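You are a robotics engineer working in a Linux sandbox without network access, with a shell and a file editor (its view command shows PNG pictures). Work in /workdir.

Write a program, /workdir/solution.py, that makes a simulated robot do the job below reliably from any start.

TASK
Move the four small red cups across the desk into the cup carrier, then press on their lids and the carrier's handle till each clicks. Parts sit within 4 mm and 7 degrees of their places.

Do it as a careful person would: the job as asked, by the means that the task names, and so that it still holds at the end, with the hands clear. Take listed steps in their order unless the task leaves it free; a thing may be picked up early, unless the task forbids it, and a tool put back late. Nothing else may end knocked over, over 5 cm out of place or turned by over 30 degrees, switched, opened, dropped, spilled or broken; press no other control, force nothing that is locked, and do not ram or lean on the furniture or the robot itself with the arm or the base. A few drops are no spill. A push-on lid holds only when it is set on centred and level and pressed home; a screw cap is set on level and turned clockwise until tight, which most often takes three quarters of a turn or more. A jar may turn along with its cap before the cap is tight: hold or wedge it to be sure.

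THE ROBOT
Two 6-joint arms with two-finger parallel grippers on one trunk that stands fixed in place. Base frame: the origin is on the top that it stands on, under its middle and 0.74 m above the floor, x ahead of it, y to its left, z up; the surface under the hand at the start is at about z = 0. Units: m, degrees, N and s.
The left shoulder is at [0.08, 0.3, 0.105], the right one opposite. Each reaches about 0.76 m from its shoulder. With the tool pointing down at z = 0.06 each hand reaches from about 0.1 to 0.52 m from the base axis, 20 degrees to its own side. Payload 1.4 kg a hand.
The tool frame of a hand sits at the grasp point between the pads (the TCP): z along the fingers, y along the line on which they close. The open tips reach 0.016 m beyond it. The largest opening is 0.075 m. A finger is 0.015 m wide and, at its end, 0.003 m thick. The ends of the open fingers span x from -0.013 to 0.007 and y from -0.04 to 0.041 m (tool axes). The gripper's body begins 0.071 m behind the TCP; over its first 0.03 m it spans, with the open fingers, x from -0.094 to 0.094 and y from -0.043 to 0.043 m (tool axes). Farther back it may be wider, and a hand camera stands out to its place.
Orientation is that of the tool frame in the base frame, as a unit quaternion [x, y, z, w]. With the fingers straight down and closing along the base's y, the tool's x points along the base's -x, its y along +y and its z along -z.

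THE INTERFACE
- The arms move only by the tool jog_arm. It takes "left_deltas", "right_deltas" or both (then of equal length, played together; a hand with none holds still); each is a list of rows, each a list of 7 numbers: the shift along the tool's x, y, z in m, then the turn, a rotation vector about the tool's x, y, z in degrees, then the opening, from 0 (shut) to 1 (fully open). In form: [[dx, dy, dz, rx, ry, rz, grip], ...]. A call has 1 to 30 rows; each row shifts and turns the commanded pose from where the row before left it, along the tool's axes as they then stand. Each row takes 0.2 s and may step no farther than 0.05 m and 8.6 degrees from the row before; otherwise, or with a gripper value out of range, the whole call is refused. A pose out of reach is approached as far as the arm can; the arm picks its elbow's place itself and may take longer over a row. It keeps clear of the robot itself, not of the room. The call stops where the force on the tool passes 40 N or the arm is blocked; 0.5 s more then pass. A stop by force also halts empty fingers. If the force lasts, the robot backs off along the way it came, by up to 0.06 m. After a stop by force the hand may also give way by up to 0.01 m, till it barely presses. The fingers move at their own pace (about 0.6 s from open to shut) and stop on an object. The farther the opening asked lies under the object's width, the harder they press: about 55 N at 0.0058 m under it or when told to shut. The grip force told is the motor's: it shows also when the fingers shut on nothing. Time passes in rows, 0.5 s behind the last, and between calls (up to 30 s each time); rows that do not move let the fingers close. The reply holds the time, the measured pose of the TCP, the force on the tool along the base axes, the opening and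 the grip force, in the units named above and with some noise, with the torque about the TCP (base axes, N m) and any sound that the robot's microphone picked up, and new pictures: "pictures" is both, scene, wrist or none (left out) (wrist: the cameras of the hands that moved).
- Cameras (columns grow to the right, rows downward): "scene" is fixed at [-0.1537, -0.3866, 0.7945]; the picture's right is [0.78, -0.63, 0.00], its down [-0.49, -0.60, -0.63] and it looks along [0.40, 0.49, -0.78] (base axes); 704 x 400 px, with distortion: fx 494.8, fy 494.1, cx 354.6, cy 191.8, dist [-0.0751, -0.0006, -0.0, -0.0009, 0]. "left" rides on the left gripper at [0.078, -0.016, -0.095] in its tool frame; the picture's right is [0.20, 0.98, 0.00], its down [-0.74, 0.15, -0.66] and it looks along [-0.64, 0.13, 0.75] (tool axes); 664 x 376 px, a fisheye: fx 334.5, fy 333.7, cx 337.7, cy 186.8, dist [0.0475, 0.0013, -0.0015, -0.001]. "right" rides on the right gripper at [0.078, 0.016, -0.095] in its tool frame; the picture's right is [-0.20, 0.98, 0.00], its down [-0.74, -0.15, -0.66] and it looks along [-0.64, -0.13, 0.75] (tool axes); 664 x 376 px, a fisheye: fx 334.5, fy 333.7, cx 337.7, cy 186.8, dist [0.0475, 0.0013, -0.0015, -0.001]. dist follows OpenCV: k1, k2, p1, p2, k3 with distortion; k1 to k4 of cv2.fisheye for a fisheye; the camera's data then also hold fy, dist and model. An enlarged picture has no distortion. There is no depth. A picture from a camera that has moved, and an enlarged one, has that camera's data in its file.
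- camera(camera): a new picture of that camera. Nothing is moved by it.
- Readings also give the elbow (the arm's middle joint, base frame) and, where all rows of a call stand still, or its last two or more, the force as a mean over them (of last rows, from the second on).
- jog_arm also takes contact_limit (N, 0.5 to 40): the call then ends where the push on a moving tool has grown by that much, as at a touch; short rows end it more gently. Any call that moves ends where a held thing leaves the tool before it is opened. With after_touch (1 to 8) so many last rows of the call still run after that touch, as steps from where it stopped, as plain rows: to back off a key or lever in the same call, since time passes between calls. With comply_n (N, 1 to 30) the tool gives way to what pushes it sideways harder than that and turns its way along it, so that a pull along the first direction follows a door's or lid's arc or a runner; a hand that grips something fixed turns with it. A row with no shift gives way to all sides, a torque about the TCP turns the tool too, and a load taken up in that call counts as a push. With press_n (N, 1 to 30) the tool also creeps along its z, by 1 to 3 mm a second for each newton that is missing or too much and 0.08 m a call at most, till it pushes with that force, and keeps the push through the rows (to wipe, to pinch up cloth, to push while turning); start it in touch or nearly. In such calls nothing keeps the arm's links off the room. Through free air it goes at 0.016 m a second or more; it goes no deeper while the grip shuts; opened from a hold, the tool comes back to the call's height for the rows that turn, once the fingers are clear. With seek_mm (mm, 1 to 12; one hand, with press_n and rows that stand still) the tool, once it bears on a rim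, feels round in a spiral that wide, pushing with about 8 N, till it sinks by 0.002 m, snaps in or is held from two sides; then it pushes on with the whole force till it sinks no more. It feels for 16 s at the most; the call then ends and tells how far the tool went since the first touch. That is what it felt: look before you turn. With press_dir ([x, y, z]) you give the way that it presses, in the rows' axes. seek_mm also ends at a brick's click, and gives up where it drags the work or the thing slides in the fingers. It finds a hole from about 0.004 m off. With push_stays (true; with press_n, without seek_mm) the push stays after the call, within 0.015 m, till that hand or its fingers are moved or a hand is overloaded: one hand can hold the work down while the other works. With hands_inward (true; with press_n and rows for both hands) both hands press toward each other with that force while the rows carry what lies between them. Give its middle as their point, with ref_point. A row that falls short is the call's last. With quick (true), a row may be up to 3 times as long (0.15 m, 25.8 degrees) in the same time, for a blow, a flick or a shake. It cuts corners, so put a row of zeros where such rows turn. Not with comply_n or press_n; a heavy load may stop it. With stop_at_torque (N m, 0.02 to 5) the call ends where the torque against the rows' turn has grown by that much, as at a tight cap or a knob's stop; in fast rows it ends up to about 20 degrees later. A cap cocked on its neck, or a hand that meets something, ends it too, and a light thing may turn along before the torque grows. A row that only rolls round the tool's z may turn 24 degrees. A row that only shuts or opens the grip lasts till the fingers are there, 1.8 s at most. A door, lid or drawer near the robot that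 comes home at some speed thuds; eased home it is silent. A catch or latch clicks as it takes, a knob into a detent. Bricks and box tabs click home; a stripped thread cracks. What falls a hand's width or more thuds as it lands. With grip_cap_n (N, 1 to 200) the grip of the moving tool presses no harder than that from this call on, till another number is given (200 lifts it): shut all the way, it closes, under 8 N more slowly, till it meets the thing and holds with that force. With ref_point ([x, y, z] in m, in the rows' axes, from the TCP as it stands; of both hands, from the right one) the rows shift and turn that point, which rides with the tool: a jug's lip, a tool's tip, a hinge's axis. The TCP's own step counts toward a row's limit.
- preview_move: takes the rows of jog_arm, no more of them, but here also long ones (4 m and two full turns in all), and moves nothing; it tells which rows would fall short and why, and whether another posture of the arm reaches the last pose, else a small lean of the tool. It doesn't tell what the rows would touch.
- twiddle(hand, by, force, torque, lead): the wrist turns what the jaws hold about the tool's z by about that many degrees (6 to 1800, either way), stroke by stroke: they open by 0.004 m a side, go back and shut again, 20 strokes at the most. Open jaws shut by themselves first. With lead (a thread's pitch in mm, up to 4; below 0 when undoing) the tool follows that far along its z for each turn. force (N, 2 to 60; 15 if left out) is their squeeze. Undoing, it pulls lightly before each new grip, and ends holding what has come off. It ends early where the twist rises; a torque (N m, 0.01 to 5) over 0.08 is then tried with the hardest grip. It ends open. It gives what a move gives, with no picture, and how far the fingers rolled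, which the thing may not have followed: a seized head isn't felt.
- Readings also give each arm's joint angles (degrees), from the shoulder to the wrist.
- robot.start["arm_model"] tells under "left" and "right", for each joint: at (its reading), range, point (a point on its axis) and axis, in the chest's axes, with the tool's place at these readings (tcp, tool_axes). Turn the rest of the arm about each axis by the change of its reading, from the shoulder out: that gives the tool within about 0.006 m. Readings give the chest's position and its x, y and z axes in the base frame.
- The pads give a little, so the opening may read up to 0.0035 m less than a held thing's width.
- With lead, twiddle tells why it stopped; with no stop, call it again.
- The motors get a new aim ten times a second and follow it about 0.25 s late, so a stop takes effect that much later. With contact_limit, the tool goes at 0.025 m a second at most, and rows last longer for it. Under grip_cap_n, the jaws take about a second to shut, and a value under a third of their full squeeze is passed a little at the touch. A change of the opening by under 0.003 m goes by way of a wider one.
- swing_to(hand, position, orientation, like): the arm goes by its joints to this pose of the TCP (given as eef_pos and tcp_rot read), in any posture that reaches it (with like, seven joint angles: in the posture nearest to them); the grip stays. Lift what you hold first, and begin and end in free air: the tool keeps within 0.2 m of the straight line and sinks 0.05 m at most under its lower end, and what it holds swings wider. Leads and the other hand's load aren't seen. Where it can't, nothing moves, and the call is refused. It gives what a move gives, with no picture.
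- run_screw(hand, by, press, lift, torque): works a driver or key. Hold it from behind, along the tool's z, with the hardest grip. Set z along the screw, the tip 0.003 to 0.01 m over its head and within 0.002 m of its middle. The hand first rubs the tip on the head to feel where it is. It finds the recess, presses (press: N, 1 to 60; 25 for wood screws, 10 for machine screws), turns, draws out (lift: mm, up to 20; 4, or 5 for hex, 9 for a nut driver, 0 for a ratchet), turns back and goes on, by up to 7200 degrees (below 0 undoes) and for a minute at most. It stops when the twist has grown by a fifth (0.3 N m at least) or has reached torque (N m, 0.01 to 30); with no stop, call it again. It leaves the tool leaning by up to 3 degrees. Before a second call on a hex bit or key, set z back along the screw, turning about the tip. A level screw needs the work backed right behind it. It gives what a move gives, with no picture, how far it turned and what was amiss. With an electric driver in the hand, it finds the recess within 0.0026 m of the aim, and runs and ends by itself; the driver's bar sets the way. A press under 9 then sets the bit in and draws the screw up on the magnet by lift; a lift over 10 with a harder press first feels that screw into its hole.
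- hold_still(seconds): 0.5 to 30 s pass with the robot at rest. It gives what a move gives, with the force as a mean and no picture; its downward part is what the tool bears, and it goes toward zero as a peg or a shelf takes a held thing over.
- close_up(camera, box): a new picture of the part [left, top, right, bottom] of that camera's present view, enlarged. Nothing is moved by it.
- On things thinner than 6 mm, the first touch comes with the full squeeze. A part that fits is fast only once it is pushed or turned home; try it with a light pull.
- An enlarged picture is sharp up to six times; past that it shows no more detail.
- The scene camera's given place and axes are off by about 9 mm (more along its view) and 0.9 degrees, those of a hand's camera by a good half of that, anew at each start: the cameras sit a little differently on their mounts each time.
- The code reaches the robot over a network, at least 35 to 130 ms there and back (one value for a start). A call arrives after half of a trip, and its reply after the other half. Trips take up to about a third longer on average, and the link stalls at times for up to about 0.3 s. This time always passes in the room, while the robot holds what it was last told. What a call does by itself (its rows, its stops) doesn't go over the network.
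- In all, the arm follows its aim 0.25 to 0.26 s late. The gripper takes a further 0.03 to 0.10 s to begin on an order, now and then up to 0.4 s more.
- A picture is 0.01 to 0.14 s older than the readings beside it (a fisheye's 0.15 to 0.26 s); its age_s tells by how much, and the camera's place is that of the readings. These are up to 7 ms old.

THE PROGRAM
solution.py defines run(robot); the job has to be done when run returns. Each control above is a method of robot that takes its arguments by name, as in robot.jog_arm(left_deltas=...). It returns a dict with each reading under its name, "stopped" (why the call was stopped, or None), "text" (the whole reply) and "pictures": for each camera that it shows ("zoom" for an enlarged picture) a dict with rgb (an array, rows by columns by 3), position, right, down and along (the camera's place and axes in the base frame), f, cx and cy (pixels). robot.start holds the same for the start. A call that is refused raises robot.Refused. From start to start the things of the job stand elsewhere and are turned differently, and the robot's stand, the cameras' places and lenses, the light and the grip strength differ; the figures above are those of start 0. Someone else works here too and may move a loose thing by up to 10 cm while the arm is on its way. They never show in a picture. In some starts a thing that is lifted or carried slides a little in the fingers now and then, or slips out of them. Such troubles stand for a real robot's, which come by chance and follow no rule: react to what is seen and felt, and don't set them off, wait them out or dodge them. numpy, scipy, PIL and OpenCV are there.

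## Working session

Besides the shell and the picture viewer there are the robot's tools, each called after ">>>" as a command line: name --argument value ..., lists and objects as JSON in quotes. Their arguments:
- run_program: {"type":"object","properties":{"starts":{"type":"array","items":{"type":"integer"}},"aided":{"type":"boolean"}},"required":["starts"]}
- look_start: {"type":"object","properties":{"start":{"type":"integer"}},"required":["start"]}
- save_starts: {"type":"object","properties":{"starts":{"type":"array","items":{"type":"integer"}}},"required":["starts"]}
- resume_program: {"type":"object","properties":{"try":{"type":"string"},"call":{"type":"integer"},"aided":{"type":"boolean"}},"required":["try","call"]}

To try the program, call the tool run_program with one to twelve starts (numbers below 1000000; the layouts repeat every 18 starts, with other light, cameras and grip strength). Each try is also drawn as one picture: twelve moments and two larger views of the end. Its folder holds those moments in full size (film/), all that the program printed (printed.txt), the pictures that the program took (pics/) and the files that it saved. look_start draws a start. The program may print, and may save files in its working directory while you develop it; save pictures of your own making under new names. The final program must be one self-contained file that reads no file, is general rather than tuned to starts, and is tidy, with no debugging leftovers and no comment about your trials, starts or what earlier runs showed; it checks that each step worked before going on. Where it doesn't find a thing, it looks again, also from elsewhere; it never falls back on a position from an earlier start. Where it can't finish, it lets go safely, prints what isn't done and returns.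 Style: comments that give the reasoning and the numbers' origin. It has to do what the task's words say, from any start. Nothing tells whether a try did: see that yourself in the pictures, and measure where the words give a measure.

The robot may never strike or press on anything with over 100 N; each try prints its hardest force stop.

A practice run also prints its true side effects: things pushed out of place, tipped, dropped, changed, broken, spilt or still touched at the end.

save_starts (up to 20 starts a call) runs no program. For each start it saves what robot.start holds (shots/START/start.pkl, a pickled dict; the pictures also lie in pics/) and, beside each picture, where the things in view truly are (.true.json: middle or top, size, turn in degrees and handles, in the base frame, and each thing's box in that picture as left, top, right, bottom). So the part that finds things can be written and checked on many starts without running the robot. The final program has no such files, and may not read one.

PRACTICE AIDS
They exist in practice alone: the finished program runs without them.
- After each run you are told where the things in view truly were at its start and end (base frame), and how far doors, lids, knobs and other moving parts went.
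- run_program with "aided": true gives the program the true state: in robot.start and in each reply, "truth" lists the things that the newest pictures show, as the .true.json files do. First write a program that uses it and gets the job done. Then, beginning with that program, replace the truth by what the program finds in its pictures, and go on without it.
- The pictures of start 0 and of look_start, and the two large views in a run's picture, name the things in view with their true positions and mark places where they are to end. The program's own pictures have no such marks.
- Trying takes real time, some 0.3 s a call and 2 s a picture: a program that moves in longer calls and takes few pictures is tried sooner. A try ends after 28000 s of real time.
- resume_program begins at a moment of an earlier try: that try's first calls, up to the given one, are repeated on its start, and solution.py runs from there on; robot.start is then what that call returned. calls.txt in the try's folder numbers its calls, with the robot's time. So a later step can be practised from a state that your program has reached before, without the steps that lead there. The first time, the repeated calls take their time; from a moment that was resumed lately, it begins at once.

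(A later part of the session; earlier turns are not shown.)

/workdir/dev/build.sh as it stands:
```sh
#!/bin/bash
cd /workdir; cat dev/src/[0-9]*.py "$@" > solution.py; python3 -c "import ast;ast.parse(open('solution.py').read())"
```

```bash
cd /workdir/dev; cat src/60_job.py; cat debug.py
```

```text
# ----------------------------------------------------------------------------------------- job

class Lost(Exception):
    """The thing in hand or in sight is no longer there."""


class Job:
    high = 0.18                                # the fingertips pass over the handle, the tallest thing

    def __init__(self, robot):
        self.robot, self.desk = robot, Desk()
        self.left, self.right = Arm(robot, 'left'), Arm(robot, 'right')
        self.arm = self.left                   # the arm at work; the other one waits at its side

    # Looking about.

    def lookout(self, bearing, aside=0, radius=0.18):
        """A high pose from where the camera sees outward; the bearing counts toward the other arm."""
        way = -DEG if self.arm is self.left else DEG
        p = self.arm.base + radius * turn(bearing * way * Z) @ X + self.high * Z
        return Pose(p, pointing((bearing + aside) * way, 10 * DEG))

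    def go(self, goal):
        if not self.arm.move(*self.desk.route(self.arm, goal)):
            self.check_load()

    def park(self):
        self.go(self.lookout(-25, radius=0.22))

    def use(self, arm):
        """Makes this the arm at work."""
        if arm is not self.arm:
            self.park()
            self.arm = arm
        if not arm.awake:
            self.wake()

    def wake(self):
        """Looks round, calibrates the camera on the way, and ties the arm's readings to the carrier."""
        arm, desk = self.arm, self.desk
        snapshots = [(self.robot.start['pictures'][arm.side], arm.reading, arm.jacobian, arm.gap)]
        for bearing in (-20, 10, 40) if arm is self.left else (20, 50):
            self.go(self.lookout(bearing))
            arm.wait(1)
            snapshots.append(arm.snapshot())
        arm.calibrate(snapshots)
        seen = self.find_carrier(arm.view(snapshots[-1]))
        if not seen:
            raise Failed('the carrier was not found')
        desk.at = arm.anchor(seen, desk.at.p if desk.at else np.array([np.nan, np.nan, MAT]))
        desk.home = desk.at.p if desk.home is None else desk.home
        for snapshot in snapshots[1:]:
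            view = arm.view(snapshot)
            for shape in desk.loose:
                desk.note(view, shape)

    def find_carrier(self, view):
        desk = self.desk
        yaws = np.arange(-45, 45, 6) * DEG + (heading(desk.at.R[:, 0]) if desk.at else 0)
        found = view.find(desk.carrier, (0.15, 0.5, -0.12, 0.38), MAT, yaws)
        if not found or desk.at:
            return found[0] if found else None
        # The plate looks the same every quarter turn; only the slot tells which way it lies.
        quarters = [found[0] @ Pose(R=turn(quarter * np.pi / 2 * Z)) for quarter in (0, 1)]
        top = desk.carrier.height
        return max(quarters, key=lambda pose: view.cues_at(pose(grid((-0.0055, 0.0055), (0,), (top,))))[:, DARK].sum())

    def survey(self):
        for arm in (self.left, self.right):
            arm.move(arm.pose.moved((self.high - arm.pose.p[2]) * Z - 0.02 * X))
        self.arm = self.right
        self.use(self.left)
        self.glance()

    def glance(self):
        """Adds what the fixed camera shows; the carrier in its picture tells how far off it sits."""
        desk, picture = self.desk, self.robot.start['pictures']['scene']
        corners = View(picture, camera_pose(picture)).pixels(grid(desk.area[:2], desk.area[2:], (0, 0.1)))
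        size = picture['rgb'].shape[1::-1]
        box = np.r_[np.clip(corners.min(0), 0, size), np.clip(corners.max(0), 0, size)]
        picture = self.robot.close_up(camera='scene', box=[int(side) for side in box])['pictures']['zoom']
        view = View(picture, camera_pose(picture))
        seen = view.fit(desk.carrier, desk.at, (0.02, 0.02, 0.015, 0.012, 0.012, 0.02), 0.045)
        if seen.support > 0.55:
            view.pose = desk.at @ seen.inverse() @ view.pose
            for shape in desk.loose:
                desk.note(view, shape, trusted=False)

    def look_again(self, shape):
        """Looks for a thing of this shape from one place after another, until one is known."""
        left, right = self.left, self.right
        for arm, *place in ((left, 40), (left, 0), (left, 65), (left, -35), (right, 50), (right, 15), (right, 80),
                            (left, -30, 80, 0.25), (left, 30, -80, 0.25), (left, 35, 70, 0.3)):
            if self.desk.loose[shape]:
                return
            self.use(arm)
            self.go(self.lookout(*place))
            self.desk.note(arm.view(), shape)
            if not self.desk.loose[shape]:
                self.glance()
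        if not self.desk.loose[shape]:
            raise Failed(f'no loose {shape.name} was found')

    def sight(self, shape, thing):
        """Goes to where the camera sees the thing well, and returns where it is now."""
        arm = self.arm
        outward = turn(arm.bearing(thing.p) * Z) @ X
        back = np.clip(length((thing.p - arm.base)[:2]) - 0.17, 0, 0.05)
        p = thing.p * (1, 1, 0) - back * outward + (0.06 + MAT + shape.height) * Z
        self.go(Pose(p, pointing(arm.bearing(thing.p), 10 * DEG)))
        view = arm.view()
        area = (thing.p[0] - 0.13, thing.p[0] + 0.13, thing.p[1] - 0.13, thing.p[1] + 0.13)
        self.desk.forget(shape, thing.p)
        found = self.desk.note(view, shape, area)
        if not found:
            raise Lost
        return min(found, key=lambda pose: length(pose.p - thing.p))

    # Taking.

    def follow(self, shape, thing, search):
        """The thing's pose in a new picture."""
        now = self.arm.view().fit(shape, thing, (0.006, 0.006, 0.004, 0.04, 0.04, 0.04), search)
        if now.support < 0.55:
            self.desk.forget(shape, thing.p)
            raise Lost
        return now

    def take(self, shape, thing, hold):
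        """Brings the open fingers down round the thing in steps, looking before each, and lifts it."""
        arm = self.arm
        over = shape.height + 0.019 - hold.p[2]                    # the rise that puts the tips at its top
        self.go((gripping_frame(shape, thing) @ hold).moved((over + 0.025) * Z))
        thing = self.follow(shape, thing, 0.014)
        arm.settle((gripping_frame(shape, thing) @ hold).moved((over + 0.004) * Z), 0.002)
        thing = self.follow(shape, thing, 0.008)
        # The tips stay off the desk while the hand is centred: there they would stick.
        lift = 0.005 * Z * (shape is LID)
        for _ in range(2):
            arm.settle((gripping_frame(shape, thing) @ hold).moved(lift), 0.001)
            thing = self.follow(shape, thing, 0.005)
            grasp = gripping_frame(shape, thing) @ hold
            if length((grasp.p + lift - arm.pose.p) * (1, 1, 0.6)) < 0.002:
                break
        if shape is LID:
            arm.move(grasp.moved(-0.002 * Z), step=0.006, touch=True)
        arm.held = arm.pose.inverse() @ gripping_frame(shape, thing)
        if shape is not HANDLE:                # a round thing's y axis is taken along the closing line
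            arm.held.R = arm.held.R @ turn((heading(arm.held.R[1]) - np.pi / 2) * Z)
        arm.fingers(0, grip_cap_n=shape.squeeze)
        arm.wait(2)
        arm.load = shape
        self.desk.forget(shape, thing.p)
        self.check_load()
        arm.move(arm.pose.moved(0.028 * Z), step=0.012)
        self.inspect(np.arange(0.89, 1.001, 0.015) if shape is CUP else (1,))

    def check_load(self):
        arm = self.arm
        if arm.load and not arm.load.gaps[0] < arm.gap < arm.load.gaps[1]:
            raise Lost

    def inspect(self, widths=None):
        """Measures how the load sits in the fingers; returns the view with the load masked."""
        self.check_load()
        arm = self.arm
        view, tool, shape = arm.view(), arm.pose, arm.load
        # Between flat pads it stays centred; it can slide along them and swing about the closing line.
        spread = (0.002, 0.002, 0.002, 0.02, 0.04, 0.02)
        fits = {width: view.fit(Squeezed(shape, width), tool @ arm.held, spread, 0.005, tool.R)
                for width in ((arm.width,) if widths is None else widths)}
        arm.width = max(fits, key=lambda width: fits[width].merit)
        seen = fits[arm.width]
        arm.held = tool.inverse() @ seen
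        view.hide(view.outline(Squeezed(shape, arm.width), seen)[0])
        return view

    # Placing.

    def carry(self, seat, rise):
        """The tool pose at which the load stands square over its seat, turned no more than needed."""
        arm = self.arm
        place, load = self.desk.at @ Pose(seat + rise * Z), arm.pose @ arm.held
        if arm.load is HANDLE:
            axes = place.R @ turn(np.pi * Z * (place.R[:, 0] @ load.R[:, 0] < 0))
        else:
            axes = turn(swing(load.R[:, 2], place.R[:, 2])) @ load.R
        return Pose(place.p, axes) @ arm.held.inverse()

    def approach(self, seat):
        """Like carry at the seat, with the hand turned about a round load to where it has most room."""
        arm, place, level = self.arm, self.desk.at(seat), self.carry(seat, 0)
        options, cloud = [], arm.cloud(arm.gap + 0.012, loaded=False)
        for aside in () if arm.load is HANDLE else np.arange(-45, 46, 15):
            spin = turn((arm.bearing(place) + aside * DEG - heading(-level.R[:, 0])) * Z)
            tool = Pose(place + spin @ (level.p - place), spin @ level.R)
            if arm.solve(tool.moved((arm.load.entry + 0.008) * Z)) is not None:
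                options.append((abs(aside) / 30 - 1000 * min(self.desk.clearance(tool(cloud), place), 0.012), tool))
        return min(options, key=lambda option: option[0])[1] if options else level

    def track(self, view, search):
        """Measures the carrier anew."""
        desk = self.desk
        seen = view.fit(desk.carrier, desk.at, (0.006, 0.006, 0.005, 0.012, 0.012, 0.025), search)
        if seen.support < 0.5:
            raise Failed('the carrier is not where it was')
        desk.at = seen

    def align(self, seat, heights, within):
        """Brings the load's foot down over the seat by these heights above its entry, looking before each."""
        arm = self.arm
        self.go(self.approach(seat).moved((arm.load.entry + heights[0]) * Z))
        for count in range(1, len(heights) + 5):
            self.track(self.inspect(), 0.014 if count == 1 else 0.005)
            last = count >= len(heights) - 1
            aim = self.carry(seat, arm.load.entry + heights[min(count, len(heights) - 1)])
            miss = aim(arm.held.p) - arm.pose(arm.held.p)
            if last and length(miss[:2]) < within and abs(miss[2]) < 0.007:
                break
            arm.settle(aim, 0.5 * within if last else within, arm.held.p, 0.0015 if last else 0.003)

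    def press(self, seat, depths):
        """Presses the load home, harder each time, and tells whether it clicked."""
        arm, clicks = self.arm, self.arm.clicks
        arm.move(self.carry(seat, 0), step=0.005, touch=True)
        for depth in depths:
            if arm.clicks > clicks or arm.force[2] > 25:
                break
            arm.move(self.carry(seat, -depth), step=0.012, touch=True)
        arm.move(arm.pose)
        return arm.clicks > clicks

    def release(self, seat):
        """Lets go of the load in its seat and rises clear of it."""
        arm, shape = self.arm, self.arm.load
        arm.fingers(arm.gap + 0.013)
        arm.load = None
        self.desk.carrier.parts.append((shape, seat))
        arm.move(arm.pose.moved((shape.height + 0.04 + arm.pose(arm.held.p)[2] - arm.pose.p[2]) * Z), step=0.015)
        arm.fingers(arm.opening)
        view = arm.view()
        self.track(view, 0.006)
        view.fit(shape, self.desk.at @ Pose(seat), [0.005] * 3 + [0.1] * 3, 0.005)

    def put_cup(self, seat):
        self.align(seat, (0.025, 0.008, 0.004), 0.0014)
        self.arm.move(self.carry(seat, 0.003), step=0.008)
        self.track(self.inspect(), 0.004)
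        self.release(seat)

    def put_lid(self, seat):
        self.align(seat, (0.03, 0.01, 0.004), 0.0012)
        self.press(seat, (0.01, 0.02, 0.03))
        self.track(self.inspect(), 0.004)
        self.release(seat)

    def put_handle(self, seat):
        self.align(seat, (0.075, 0.03, 0.008, 0.003), 0.001)
        self.press(seat, (0.01, 0.02, 0.03))
        self.track(self.inspect(), 0.004)
        self.release(seat)

    # The whole job.

    def choose(self, shape, seats):
        """Which arm takes which loose thing to which seat."""
        desk, options = self.desk, []
        # The left arm reaches every seat. It fills the far holes first, so that it never reaches over a cup,
        # and leaves the lids near the right arm for last.
        away = self.left.base if shape is CUP else self.right.base
        far = max(seats, key=lambda seat: length(desk.at(seat) - away))
        near = min(seats, key=lambda seat: length(desk.at(seat) - self.right.base))
        for thing in desk.loose[shape]:
            clear = desk.grasp(self.left, shape, thing, far)[0]
            if clear < 0.008 and desk.grasp(self.right, shape, thing, near)[0] > max(clear + 0.002, 0.008):
                options.append((-1, self.right, thing, near))
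            elif clear > -1:
                options.append((length(thing.p - self.left.base) + 100 * max(0.012 - clear, 0), self.left, thing, far))
        if not options:
            raise Failed(f'no {shape.name} is within reach')
        return min(options, key=lambda option: option[0])[1:]

    def fill(self, shape, seats, put):
        seats = [np.array(seat) for seat in seats]
        while seats:
            self.look_again(shape)
            arm, thing, seat = self.choose(shape, seats)
            self.use(arm)
            thing = self.sight(shape, thing)
            hold = self.desk.grasp(arm, shape, thing, seat)[1]
            self.take(shape, thing, hold)
            put(seat)
            seats = [other for other in seats if other is not seat]

    def run(self):
        self.survey()
        holes = self.desk.carrier.holes
        self.fill(CUP, holes, self.put_cup)
        self.fill(LID, holes + (CUP.height - LID.entry) * Z, self.put_lid)
        self.fill(HANDLE, [(self.desk.carrier.height - HANDLE.entry) * Z], self.put_handle)
        self.park()


def run(robot):
    Job(robot).run()


# ---- development wrapper ----
import pickle as _pk, traceback as _tb, sys as _sys, time as _time
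_f = open('log.txt', 'w'); _V = []; _N = [0]; _JOB = []; _CALLS = []
def _fmt(x): return str(np.round(x, 1).tolist()).replace(' ', '') if isinstance(x, np.ndarray) else str(x)
def P(*a): print(*map(_fmt, a), file=_f, flush=True)
def _who(n=2):
    out = []; f = _sys._getframe(n)
    while f and len(out) < 2:
        nm = f.f_code.co_name
        if nm[0] not in '_<' and nm not in ('jog', 'snapshot', 'run', 'wait'): out.append(nm)
        f = f.f_back
    return '<'.join(out)
class _Proxy:
    def __init__(s, r): s._r = r; s.start = r.start; s.Refused = r.Refused
    def __getattr__(s, name):
        def _call(**k):
            r = getattr(s._r, name)(**k); _N[0] += 1; _CALLS.append((name, k, {a: b for a, b in r.items() if a != 'pictures'}))
            side = 'right' if 'right_deltas' in k or k.get('camera') == 'right' else 'left'
            extra = [l for l in r['text'].split('\n') if l and not l.startswith(('left_', 'right_', 'chest', 'time', 'left joints', 'right joints'))]
            if name == 'jog_arm':
                P(f'#{_N[0]}', r['time'], side[0], _who(), f'n{len(k[side + "_deltas"])}', np.array(r[side + '_eef_pos']) * 1e3, 'F', np.array(r[side + '_contact_force']), 'gap %.1f %.0fN' % (r[side + '_finger_gap'] * 1e3, r[side + '_gripper_force']),
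                  *[f'{a}={b}' for a, b in k.items() if not a.endswith(('deltas', 'dir'))], r['stopped'] or '', *extra)
            elif name not in ('camera', 'close_up'): P(f'#{_N[0]}', name, *extra)
            return r
        return _call
_vi = View.__init__
def _init(s, picture, pose):
    _vi(s, picture, pose); s.n = _N[0]; s.pic = picture; s.fits = []; _flush(); _V.append(s)
View.__init__ = _init
_fit = View.fit
def _myfit(s, shape, guess, spread, search=0.0, axes=np.eye(3)):
    p = _fit(s, shape, guess, spread, search, axes); w = _who()
    if not w.startswith('find') or p.support > shape.support:
        P(f'   v{s.n}', w, getattr(shape, 'name', 0) or (f'held{shape.scale[1]:.3f}' if hasattr(shape, 'scale') else 'fingers'), p.p * 1e3, 'd', (p.p - guess.p) * 1e3, 'tilt', swing(Z, p.R[:, 2])[:2] / DEG, 'yaw %.1f' % (heading(p.R[:, 0]) / DEG), 'sup %.2f/%.2f seen %.2f' % (p.support, p.merit, p.seen), 'sd', p.spread[:3] * 1e3)
        Pn, Nn, Cn = s.outline(shape, p); off, sc, found, shown = s.edges(Pn, Nn, Cn, 2)
        s.fits.append((type(shape).__name__, p.p, p.R, s.pixels(Pn)[shown], (found & (np.abs(off) < 1))[shown], guess.p, guess.R))
    return p
View.fit = _myfit
_DUMP = []
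def _flush():
    while _V:
        v = _V.pop(0)
        if not v.fits and (not v.n or v.pic is _JOB[0].robot.start['pictures']['scene']): continue
        _DUMP.append(dict(n=v.n, pic={k: x for k, x in v.pic.items() if k != 'rgb'}, jpg=cv2.imencode('.png', v.pic['rgb'])[1], p=v.pose.p, R=v.pose.R, fits=v.fits, hidden=np.packbits(v.cues[..., HIDDEN] > 0)))
_mv = Arm.move
def _move(s, *c, **k):
    ok = _mv(s, *c, **k); e = c[-1]
    _f.seek(_f.tell() - 1); P(' err', (s.pose.p - e.p) * 1e3, 'rot', turn_vector(s.pose.R @ e.R.T) / DEG, '' if ok else 'STOP'); return ok
Arm.move = _move
_nd = Arm.nudge
def _nudge(s, e, J):
    ok = _nd(s, e, J); _f.seek(_f.tell() - 1); P(' e', length(e[:2]).round(1), length(e).round(1), 'went', s.went / DEG); return ok
Arm.nudge = _nudge
_ji = Job.__init__
def _jinit(s, robot): _ji(s, robot); _JOB.append(s)
Job.__init__ = _jinit
_run = run
def run(robot):
    t = _time.process_time()
    try: _run(_Proxy(robot))
    except BaseException: P(*[l.strip() for l in _tb.format_exc().splitlines() if not l.startswith('    ')][-5:]); print(_tb.format_exc().splitlines()[-1])
    finally:
        _flush(); _pk.dump(_DUMP, open('views.pkl', 'wb')); _pk.dump(({a: b for a, b in robot.start.items() if a != 'pictures'}, _CALLS), open('calls.pkl', 'wb'))
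        for a in (_JOB[0].left, _JOB[0].right): P(a.side, 'bend', a.bend / DEG, 'offset', a.offset * 1e3, 'mount', a.mount.p * 1e3, 'clicks', a.clicks, 'fric', a.friction)
        P('cpu', round(_time.process_time() - t), 'calls', _N[0])
```

```bash
cd /workdir; dev/build.sh dev/debug.py; cat dev/lib.py; cat dev/show.py; cat dev/t14.py
```

```text
import glob,os,pickle,json,time
_d=os.path.dirname(os.path.abspath(__file__))
exec(''.join(open(f).read() for f in sorted(glob.glob(_d+'/src/[0-9]*.py'))))
np.set_printoptions(precision=1,suppress=True,linewidth=200)
def png(f):
    d=json.load(open(f[:-4]+'.json')); d['rgb']=cv2.imread(f)[...,::-1].copy(); return d
def start(s): return pickle.load(open(f'{_d}/../shots/{s}/start.pkl','rb'))
def truth(s,name):
    T={}
    for c in ['scene','left','right']:
        for t in json.load(open(f'{_d}/../shots/{s}/pics/000_{c}.true.json'))['things']: T[(t['name'],tuple(t['centre']))]=t
    return [t for t in T.values() if name in t['name']]
def overlay(view,items,k=2):
    im=cv2.resize(view.rgb[...,::-1],None,fx=k,fy=k,interpolation=cv2.INTER_CUBIC).clip(0,255)
    im=(255*(im/255.)**0.65).astype(np.uint8)
    h=cv2.resize(view.cues[...,HIDDEN].astype(np.uint8),None,fx=k,fy=k,interpolation=cv2.INTER_NEAREST)
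    cv2.drawContours(im,cv2.findContours(h,cv2.RETR_LIST,cv2.CHAIN_APPROX_SIMPLE)[0],-1,(255,0,255),1)
    for shape,pose in items:
        P,N,C=view.outline(shape,pose); off,sc,found,shown=view.edges(P,N,C,2)
        for u,o,f,s in zip(view.pixels(P),off,found,shown):
            if s and np.abs(u).max()<1e4: cv2.circle(im,tuple(int(v) for v in ((u+0.5)*k-0.5)*8),9,(0,255,0) if f and abs(o)<1 else (0,255,255),-1,cv2.LINE_AA,3)
    return im
def rundir(n): return glob.glob(f'{_d}/../runs/{n:03d}_*')[0]
def views(n):
    out={}
    for v in pickle.load(open(rundir(n)+'/views.pkl','rb')):
        if v['n'] in out and not v['fits']: continue
        V=View(dict(v['pic'],rgb=cv2.imdecode(v['jpg'],1)),Pose(v['p'],v['R'])); V.mask=np.unpackbits(v['hidden'])[:V.rgb[...,0].size].reshape(V.rgb.shape[:2])
        V.fits=[(f[0],Pose(f[1],f[2]),Pose(f[5],f[6])) for f in v['fits']]; out[v['n']]=V
    return out
def calls(n): return pickle.load(open(rundir(n)+'/calls.pkl','rb'))
class Rob:
    def __init__(s,n): s.start=dict(calls(n)[0],pictures=start(0)['pictures'])
# usage: show.py run scale cols n n n ...   (n = call number; optional crop n:x0,y0,x1,y1)
import sys,pickle,glob,cv2,numpy as np
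run=glob.glob(f'/workdir/runs/{int(sys.argv[1]):03d}_*')[0]; k=float(sys.argv[2]); cols=int(sys.argv[3]); D=pickle.load(open(run+'/views.pkl','rb')); ims=[]
for a in sys.argv[4:]:
    raw=a.endswith('r'); n,*c=a.rstrip('r').split(':'); vs=[v for v in D if v['n']==int(n)]
    for v in vs:
        im=cv2.imdecode(v['jpg'],1)[...,::-1]; h,w=im.shape[:2]; x0,y0,x1,y1=map(int,c[0].split(',')) if c else (0,0,w,h); z=k*min(664/(x1-x0),376/(y1-y0))
        im=cv2.resize(im[y0:y1,x0:x1],None,fx=z,fy=z,interpolation=cv2.INTER_CUBIC); im=(255*(im/255.)**0.65).astype(np.uint8)
        for f in ([] if raw else v['fits']):
            for u,g in zip(f[3],f[4]):
                cv2.circle(im,tuple(int(t) for t in ((u-(x0,y0)+0.5)*z-0.5)*8),8,(0,255,0) if g else (0,255,255),-1,cv2.LINE_AA,3)
        o=np.zeros((int(376*k)+2,int(664*k)+2,3),np.uint8); o[:im.shape[0],:im.shape[1]]=im; cv2.putText(o,n,(4,16),0,0.6,(255,0,255),2); ims.append(o)
while len(ims)%cols: ims.append(np.zeros_like(ims[0]))
cv2.imwrite('/workdir/dev/a.png',np.vstack([np.hstack(ims[i:i+cols]) for i in range(0,len(ims),cols)]))
from lib import *
import sys
n=int(sys.argv[1]); lo,hi=int(sys.argv[2]),int(sys.argv[3]); side=sys.argv[4] if len(sys.argv)>4 else 'left'
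r=Rob(n); A=Arm(r,side); st,C=calls(n); cmd=A.reading; qc0=qr0=None
f=lambda v:' '.join('%5.2f'%x for x in v)
for i,(name,k,rep) in enumerate(C,1):
    if name=='jog_arm' and side+'_deltas' in k:
        for row in k[side+'_deltas']: cmd=cmd@Pose(row[:3],turn(np.array(row[3:6])*DEG))
        A.read(rep)
        if i<lo-3 or i>hi: continue
        qc=A.solve(cmd,A.angles,-5*DEG)/DEG; qr=A.solve(A.reading,A.angles,-5*DEG)/DEG
        tau=A.jacobian.T@np.r_[rep[side+'_contact_force'],rep[side+'_moment']]
        if qc0 is not None and i>=lo: print(i,'dc',f(qc-qc0),'| dr',f(qr-qr0),'| e',f(qc-qr),'| tau',f(-tau))
        qc0,qr0=qc,qr
print(A.angles/DEG)
```

>>> run_program --starts '[13,10]'

```text
start 13: the program ran to its end; ended at 206 s after 153 calls; force stops 0; side effects: none; picture: runs/017_start13/film.png
truly, at the start (base frame, m): small red cup middle [0.38, 0.321, 0.048], turned 8.0 degrees; small red cup middle [0.388, 0.192, 0.048], turned -120.0 degrees; small red cup middle [0.287, 0.224, 0.048], turned 90.0 degrees; small red cup middle [0.195, 0.21, 0.048], turned 85.0 degrees; small black lid middle [0.34, -0.1, 0.018], turned -90.0 degrees; small black lid middle [0.312, -0.198, 0.018], turned -113.0 degrees; small black lid middle [0.225, -0.103, 0.018], turned -90.0 degrees; small black lid middle [0.218, -0.196, 0.018], turned -90.0 degrees; carrier handle middle [0.415, 0.045, 0.071], turned -90.0 degrees; display module middle [0.38, -0.305, 0.022], turned -90.0 degrees; encoder knob middle [0.38, -0.38, 0.028], turned -90.0 degrees; driver module middle [0.31, -0.281, 0.024], turned -90.0 degrees; driver module middle [0.31, -0.334, 0.024], turned -90.0 degrees; driver module middle [0.31, -0.387, 0.024], turned -90.0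 degrees; plug-in relay middle [0.24, -0.3, 0.033], turned -90.0 degrees; plug-in relay middle [0.24, -0.375, 0.033], turned -90.0 degrees
truly, at the end (base frame, m): small red cup middle [0.318, 0.088, 0.051], turned -34.0 degrees; small red cup middle [0.232, 0.087, 0.051], turned -150.0 degrees; small red cup middle [0.232, 0.002, 0.051], turned 46.0 degrees; small red cup middle [0.318, 0.002, 0.051], turned 26.0 degrees; small black lid middle [0.34, -0.1, 0.018], turned -90.0 degrees; small black lid middle [0.312, -0.198, 0.018], turned -113.0 degrees; small black lid middle [0.323, 0.084, 0.095], turned -60.0 degrees; small black lid middle [0.218, -0.196, 0.018], turned -90.0 degrees; carrier handle middle [0.415, 0.045, 0.071], turned -90.0 degrees; cup carrier middle [0.275, 0.045, 0.029], turned -90.0 degrees; cup practice board middle [0.31, 0.06, 0.015], turned -90.0 degrees; plug-in relay middle [0.24, -0.375, 0.033], turned -90.0 degrees; driver module middle [0.31, -0.387, 0.024], turned -90.0 degrees; plug-in relay middle [0.24, -0.3, 0.033], turned -90.0 degrees; driver module middle [0.31, -0.334, 0.024], turned -90.0 degrees; encoder knob middle [0.38, -0.38, 0.028], turned -90.0 degrees
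<run_path>.Failed: the carrier is not where it was

start 10: the program ran to its end; ended at 467 s after 332 calls; force stops 0; side effects: none; picture: runs/017_start10/film.png
truly, at the start (base frame, m): small red cup middle [0.363, 0.294, 0.048], turned -102.0 degrees; small red cup middle [0.388, 0.192, 0.048], turned -120.0 degrees; small red cup middle [0.278, 0.241, 0.048], turned 58.0 degrees; small red cup middle [0.188, 0.304, 0.048], turned -12.0 degrees; small black lid middle [0.34, -0.1, 0.018], turned -90.0 degrees; small black lid middle [0.418, -0.202, 0.018], turned 97.0 degrees; small black lid middle [0.225, -0.103, 0.018], turned -90.0 degrees; small black lid middle [0.218, -0.196, 0.018], turned -90.0 degrees; carrier handle middle [0.415, 0.045, 0.071], turned -90.0 degrees; display module middle [0.38, -0.305, 0.022], turned -90.0 degrees; encoder knob middle [0.38, -0.38, 0.028], turned -90.0 degrees; driver module middle [0.31, -0.281, 0.024], turned -90.0 degrees; driver module middle [0.31, -0.334, 0.024], turned -90.0 degrees; driver module middle [0.31, -0.387, 0.024], turned -90.0 degrees; plug-in relay middle [0.24, -0.3, 0.033], turned -90.0 degrees; plug-in relay middle [0.24, -0.375, 0.033], turned -90.0 degrees
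truly, at the end (base frame, m): small red cup middle [0.319, 0.088, 0.051], turned -142.0 degrees; small red cup middle [0.232, 0.088, 0.051], turned -151.0 degrees; small red cup middle [0.232, 0.002, 0.051], turned 9.0 degrees; small red cup middle [0.318, 0.002, 0.051], turned -95.0 degrees; small black lid middle [0.232, 0.088, 0.092], turned -117.0 degrees; small black lid middle [0.232, 0.002, 0.092], turned 98.0 degrees; small black lid middle [0.319, 0.088, 0.092], turned -62.0 degrees; small black lid middle [0.318, 0.002, 0.092], turned -67.0 degrees; carrier handle middle [0.275, 0.045, 0.088], turned -91.0 degrees; plug-in relay middle [0.24, -0.375, 0.033], turned -90.0 degrees; driver module middle [0.31, -0.387, 0.024], turned -90.0 degrees; driver module middle [0.31, -0.334, 0.024], turned -90.0 degrees; plug-in relay middle [0.24, -0.3, 0.033], turned -90.0 degrees; encoder knob middle [0.38, -0.38, 0.028], turned -90.0 degrees; driver module middle [0.31, -0.281, 0.024], turned -90.0 degrees; display module middle [0.38, -0.305, 0.022], turned -90.0 degrees
```

```bash
cd /workdir; ls runs | tail -4; tail -60 runs/017_start13/log.txt | cut -c1-230
```

```text
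015_start11
016_start11
017_start10
017_start13
   v109 track<align carrier [282.8,48.3,10.7] d [2.1,-1.0,0.9] tilt [-0.1,-0.6] yaw 89.2 sup 0.87/0.59 seen 0.40 sd [0.3,0.3,0.2]
#110 156.6 l move<settle n4 [237.2,93.6,124.7] F [0.6,0.1,3.5] gap 51.2 5N  err [0.5,-0.3,1.8] rot [0.1,-0.4,0.2] 
   v111 inspect<align held0.950 [241.2,92.2,56.7] d [0.3,-0.4,-0.2] tilt [-0.1,-1.0] yaw -48.9 sup 0.73/0.52 seen 0.69 sd [0.3,0.2,0.3]
   v111 track<align carrier [282.3,47.7,10.9] d [-0.6,-0.6,0.2] tilt [-0.0,-0.3] yaw 89.1 sup 0.75/0.47 seen 0.47 sd [0.2,0.2,0.2]
#112 158.0 l move<settle n3 [238.5,93.9,119.5] F [-1.7,-0.7,2.4] gap 51.2 5N  err [1.3,-0.2,-0.1] rot [0.4,-0.2,0.0] 
#113 159.2 l nudge<settle n3 [238.3,93.7,119.4] F [-0.3,-1.0,3.1] gap 51.2 5N  e 2.2 2.2 went [0.1,0.0,0.0,-0.0,0.0,0.1]
#114 160.4 l nudge<settle n3 [236.7,93.2,117.6] F [0.4,-0.5,3.4] gap 51.2 5N  e 2.1 2.1 went [-0.1,0.1,0.3,-0.2,-0.6,0.0]
#115 161.6 l nudge<settle n3 [237.1,94.6,118.3] F [2.1,-4.5,2.9] gap 51.2 4N  e 1.8 2.3 went [-0.4,-0.4,0.2,-0.0,-0.2,-0.1]
#116 162.8 l nudge<settle n3 [237.8,94.7,118.6] F [3.1,-4.7,1.4] gap 51.2 5N  e 1.2 1.6 went [-0.1,-0.0,-0.0,-0.0,0.0,-0.0]
   v117 inspect<align held0.950 [239.3,92.7,49.7] d [0.1,-0.0,-0.1] tilt [-0.1,0.1] yaw -48.6 sup 0.76/0.53 seen 0.69 sd [0.3,0.2,0.3]
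   v117 track<align carrier [281.2,48.3,10.3] d [-1.0,0.6,-0.6] tilt [-0.1,-0.2] yaw 89.2 sup 0.73/0.48 seen 0.48 sd [0.2,0.2,0.2]
#118 165.1 l move<put_cup n7 [235.9,92.8,86.1] F [0.8,0.8,3.0] gap 51.2 5N  err [0.3,-1.5,1.4] rot [-0.4,0.1,-0.0] 
   v119 inspect<put_cup held0.950 [239.3,90.0,17.8] d [0.5,-0.7,0.3] tilt [-1.1,-0.6] yaw -48.6 sup 0.62/0.48 seen 0.69 sd [0.5,0.3,0.4]
   v119 track<put_cup carrier [279.4,48.3,11.5] d [-1.8,-0.0,1.2] tilt [-0.1,-0.0] yaw 88.8 sup 0.80/0.43 seen 0.45 sd [0.3,0.3,0.3]
#120 166.7 l fingers<release n3 [236.2,92.5,85.9] F [1.1,1.5,2.3] gap 64.0 0N 
#121 168.5 l move<release n6 [237.0,92.6,129.7] F [0.8,-0.1,-2.4] gap 64.0 0N  err [0.5,-0.5,-0.9] rot [0.1,0.1,-0.1] 
#122 169.7 l fingers<release n3 [237.0,92.7,130.7] F [1.7,-0.4,-2.6] gap 75.2 0N 
   v123 track<release carrier [281.4,48.0,10.7] d [2.0,-0.4,-0.9] tilt [0.2,-0.2] yaw 89.2 sup 0.76/0.42 seen 0.89 sd [0.2,0.2,0.2]
   v123 release<put_cup cup [238.7,91.4,14.2] d [-0.2,-0.2,-0.0] tilt [0.1,-0.0] yaw 89.2 sup 0.72/0.62 seen 0.90 sd [0.5,0.5,0.3]
#124 173.2 l move<go n12 [207.3,-57.8,88.9] F [2.2,-6.5,3.6] gap 75.2 0N  err [-0.8,-1.0,6.2] rot [-0.5,-0.3,0.1] 
   v125 find<note lid [231.7,-102.4,10.9] d [1.1,-2.0,0.9] tilt [-0.8,0.1] yaw -0.0 sup 1.00/0.82 seen 1.00 sd [0.4,0.6,0.6]
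   v125 find<note lid [318.4,-201.0,11.6] d [-4.2,7.5,1.6] tilt [0.2,-0.3] yaw -0.0 sup 0.93/0.68 seen 1.00 sd [1.2,1.6,1.1]
   v125 find<note lid [225.0,-200.6,8.4] d [-1.6,-0.1,-1.6] tilt [-0.7,-1.1] yaw 0.0 sup 0.98/0.71 seen 0.64 sd [2.0,4.7,3.2]
   v125 find<note lid [345.4,-100.6,12.9] d [2.7,-4.2,2.9] tilt [-0.0,-0.0] yaw 0.0 sup 1.00/0.80 seen 0.36 sd [6.6,3.2,5.0]
#126 176.7 l move<go n11 [231.2,-101.0,63.6] F [3.5,-9.2,0.9] gap 75.2 0N  err [-0.5,-1.4,-4.0] rot [0.4,-0.0,0.1] 
   v127 follow<take lid [231.9,-103.0,14.0] d [0.2,-0.6,3.1] tilt [-1.1,-0.2] yaw 0.0 sup 0.98/0.82 seen 1.00 sd [0.2,0.3,0.4]
#128 178.3 l move<settle n4 [232.0,-100.6,48.0] F [2.6,-9.8,1.0] gap 75.2 0N  err [0.3,-0.6,-1.2] rot [0.1,0.4,-0.0] 
   v129 follow<take lid [231.3,-102.2,13.8] d [-0.6,0.7,-0.1] tilt [-1.0,-0.4] yaw 0.0 sup 0.99/0.83 seen 1.00 sd [0.2,0.3,0.3]
#130 180.0 l move<settle n4 [230.7,-101.1,38.4] F [4.0,-6.3,0.8] gap 75.2 0N  err [1.3,-1.0,2.7] rot [-0.3,0.0,0.1] 
#131 181.2 l nudge<settle n3 [229.6,-101.2,36.1] F [5.2,-8.4,0.1] gap 75.2 0N  e 1.6 2.4 went [0.1,0.0,0.5,-0.5,0.0,0.1]
   v132 follow<take lid [230.9,-102.1,14.0] d [-0.4,0.2,0.2] tilt [-0.9,-0.2] yaw 0.0 sup 0.99/0.79 seen 1.00 sd [0.2,0.3,0.3]
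#133 182.8 l move<take n4 [228.4,-100.5,30.4] F [0.4,1.7,3.2] gap 75.2 0N  err [-0.6,-0.6,1.9] rot [-0.2,-0.2,0.0] 
#134 184.6 l fingers<take n3 [229.1,-100.3,30.3] F [-2.0,2.8,3.1] gap 60.4 27N grip_cap_n=30 
#135 185.6 l take<fill n2 [229.1,-100.3,30.3] F [-0.5,2.2,3.6] gap 60.4 27N 
#136 187.2 l move<take n5 [229.1,-100.3,56.8] F [0.8,-0.9,-4.4] gap 60.4 27N  err [0.0,-0.1,-1.9] rot [0.1,0.1,0.0] 
   v137 inspect<take held1.000 [231.8,-101.9,40.4] d [0.2,-1.2,0.9] tilt [-0.3,1.0] yaw -66.9 sup 0.71/0.38 seen 0.73 sd [0.4,0.2,0.6]
#138 191.0 l move<go n15 [319.8,90.4,137.1] F [5.3,-6.0,3.1] gap 60.4 27N  err [-2.5,-1.9,0.7] rot [-0.2,-0.1,-0.3] 
   v139 inspect<align held1.000 [321.5,89.1,121.8] d [-0.8,0.1,0.7] tilt [-0.4,0.8] yaw -38.2 sup 0.73/0.40 seen 0.72 sd [0.5,0.3,0.7]
   v139 track<align carrier [280.9,49.7,10.3] d [-0.5,1.7,-0.4] tilt [-0.1,-0.6] yaw 88.8 sup 0.83/0.45 seen 0.49 sd [0.2,0.2,0.2]
#140 193.0 l move<settle n5 [322.5,93.1,115.1] F [5.1,-5.2,2.4] gap 60.4 27N  err [0.7,-1.0,-0.1] rot [-0.0,0.4,0.4] 
   v141 inspect<align held1.000 [321.2,92.2,100.6] d [-3.4,0.7,0.8] tilt [-2.8,-3.9] yaw -38.0 sup 0.59/0.24 seen 0.75 sd [0.5,0.2,0.7]
   v141 track<align carrier [281.6,48.8,9.8] d [0.6,-0.9,-0.5] tilt [-0.1,-0.6] yaw 89.1 sup 0.74/0.47 seen 0.47 sd [0.2,0.2,0.2]
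#142 194.6 l move<settle n3 [326.2,91.6,109.6] F [-5.5,3.3,-2.3] gap 60.4 26N  err [-0.2,-0.1,1.8] rot [-0.3,-0.6,-0.2] 
   v143 inspect<align held1.000 [323.8,92.0,95.4] d [-0.3,0.1,0.2] tilt [-1.6,-3.2] yaw -38.2 sup 0.63/0.30 seen 0.76 sd [0.5,0.2,0.6]
   v143 track<align carrier [279.9,49.5,10.0] d [-1.6,0.7,0.2] tilt [0.0,-0.4] yaw 89.0 sup 0.73/0.45 seen 0.45 sd [0.2,0.2,0.2]
#144 196.5 l move<press n5 [327.3,90.0,104.0] F [-5.8,2.5,-0.6] gap 60.4 27N  err [1.2,-1.4,6.3] rot [-1.1,-0.2,0.0] 
#145 197.9 l move<press n4 [326.4,88.9,100.1] F [0.9,-0.6,11.4] gap 60.4 26N  err [0.9,-1.4,12.3] rot [-0.9,-0.5,-0.1] 
#146 199.3 l move<press n4 [326.7,88.8,99.6] F [1.3,-2.2,16.2] gap 60.4 27N  err [1.1,-1.5,21.8] rot [-1.4,-1.3,-0.0] 
#147 200.9 l move<press n5 [327.4,88.4,98.4] F [0.0,0.0,21.1] gap 60.4 27N  err [1.8,-1.9,30.6] rot [-2.3,-2.7,-0.0] 
#148 201.9 l move<press n2 [328.0,88.3,99.8] F [-1.9,1.2,5.6] gap 60.4 27N  err [0.3,-0.3,1.2] rot [-0.2,-0.2,0.0] 
   v149 inspect<put_lid held1.000 [329.2,88.4,84.7] d [2.6,-0.7,-0.6] tilt [-0.1,-0.5] yaw -38.2 sup 0.57/0.31 seen 0.72 sd [0.5,0.2,0.6]
   v149 track<put_lid carrier [279.8,49.0,9.2] d [-0.1,-0.4,-0.9] tilt [0.3,-0.2] yaw 89.0 sup 0.79/0.39 seen 0.44 sd [0.2,0.2,0.2]
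#150 203.6 l fingers<release n3 [327.3,88.8,96.9] F [0.2,0.3,2.0] gap 73.6 0N 
#151 205.2 l move<release n5 [327.7,88.7,133.2] F [-4.7,6.0,-3.5] gap 73.6 0N  err [0.1,-0.1,-1.9] rot [0.1,0.1,0.0] 
#152 206.3 l fingers<release n3 [327.5,88.8,133.3] F [-4.9,5.5,-3.1] gap 73.6 0N 
   v153 track<release carrier [280.5,50.0,10.3] d [0.7,1.0,1.1] tilt [0.1,-0.2] yaw 88.3 sup 0.46/0.25 seen 0.63 sd [0.2,0.2,0.2]
File "solution.py", line 1125, in fill File "solution.py", line 1088, in put_lid File "solution.py", line 1075, in release File "solution.py", line 1039, in track <run_path>.Failed: the carrier is not where it was
left bend [-1.3,-1.2,0.2] offset [0.0,0.0,3.4] mount [76.5,-15.7,-94.8] clicks 0 fric [1.0,1.1,1.0,1.0,1.0,1.0]
right bend [0.0,0.0,0.0] offset [0.0,0.0,0.0] mount [77.5,16.5,-94.9] clicks 0 fric [1.0,1.0,1.0,1.0,1.0,1.0]
cpu 24 calls 153
```

View /workdir/runs/017_start10/film.png

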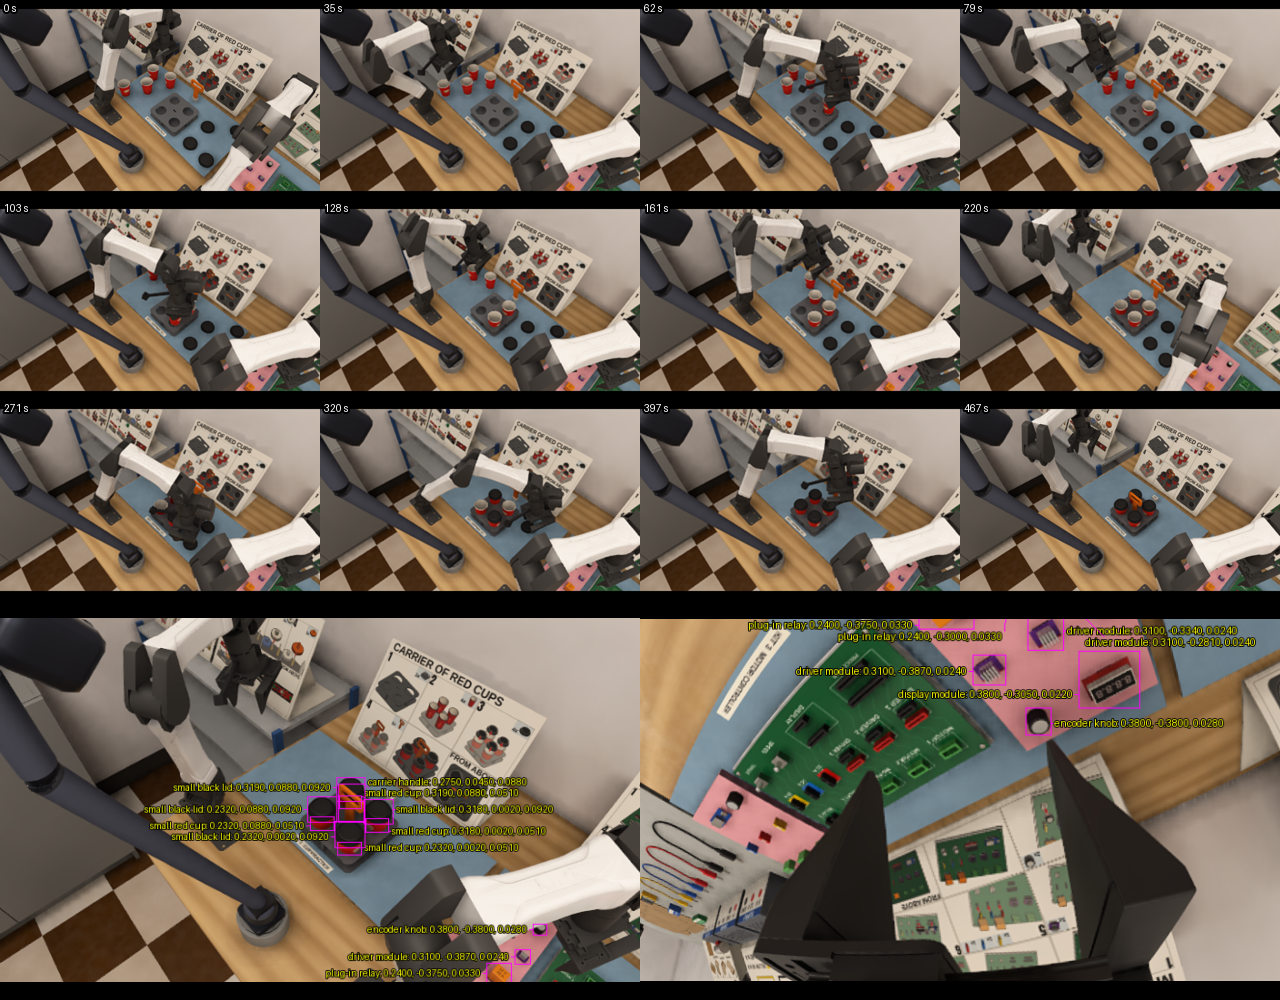

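```bash
cd /workdir/dev; sed -i 's#glob.glob(f./workdir/runs/{int(sys.argv\[1\]):03d}_\*.)\[0\]#glob.glob("/workdir/runs/%03d_start%s"%(int(sys.argv[1].split(":")[0]),(sys.argv[1].split(":")+["*"])[1]))[0]#' show.py; sed -i 's#^def rundir(n).*#def rundir(n): n=str(n).split(":")+["*"]; return glob.glob(f"{_d}/../runs/{int(n[0]):03d}_start{n[1]}")[0]#' lib.py; sed -i 's/n=int(sys.argv\[1\]); lo/n=sys.argv[1]; lo/' t14.py; python3 show.py 17:13 1 2 137:200,60,520,300 139:200,60,520,300 141:200,60,520,300 141:200,60,520,300r 143:200,60,520,300 149:200,60,520,300
```

```text
(no output)
```

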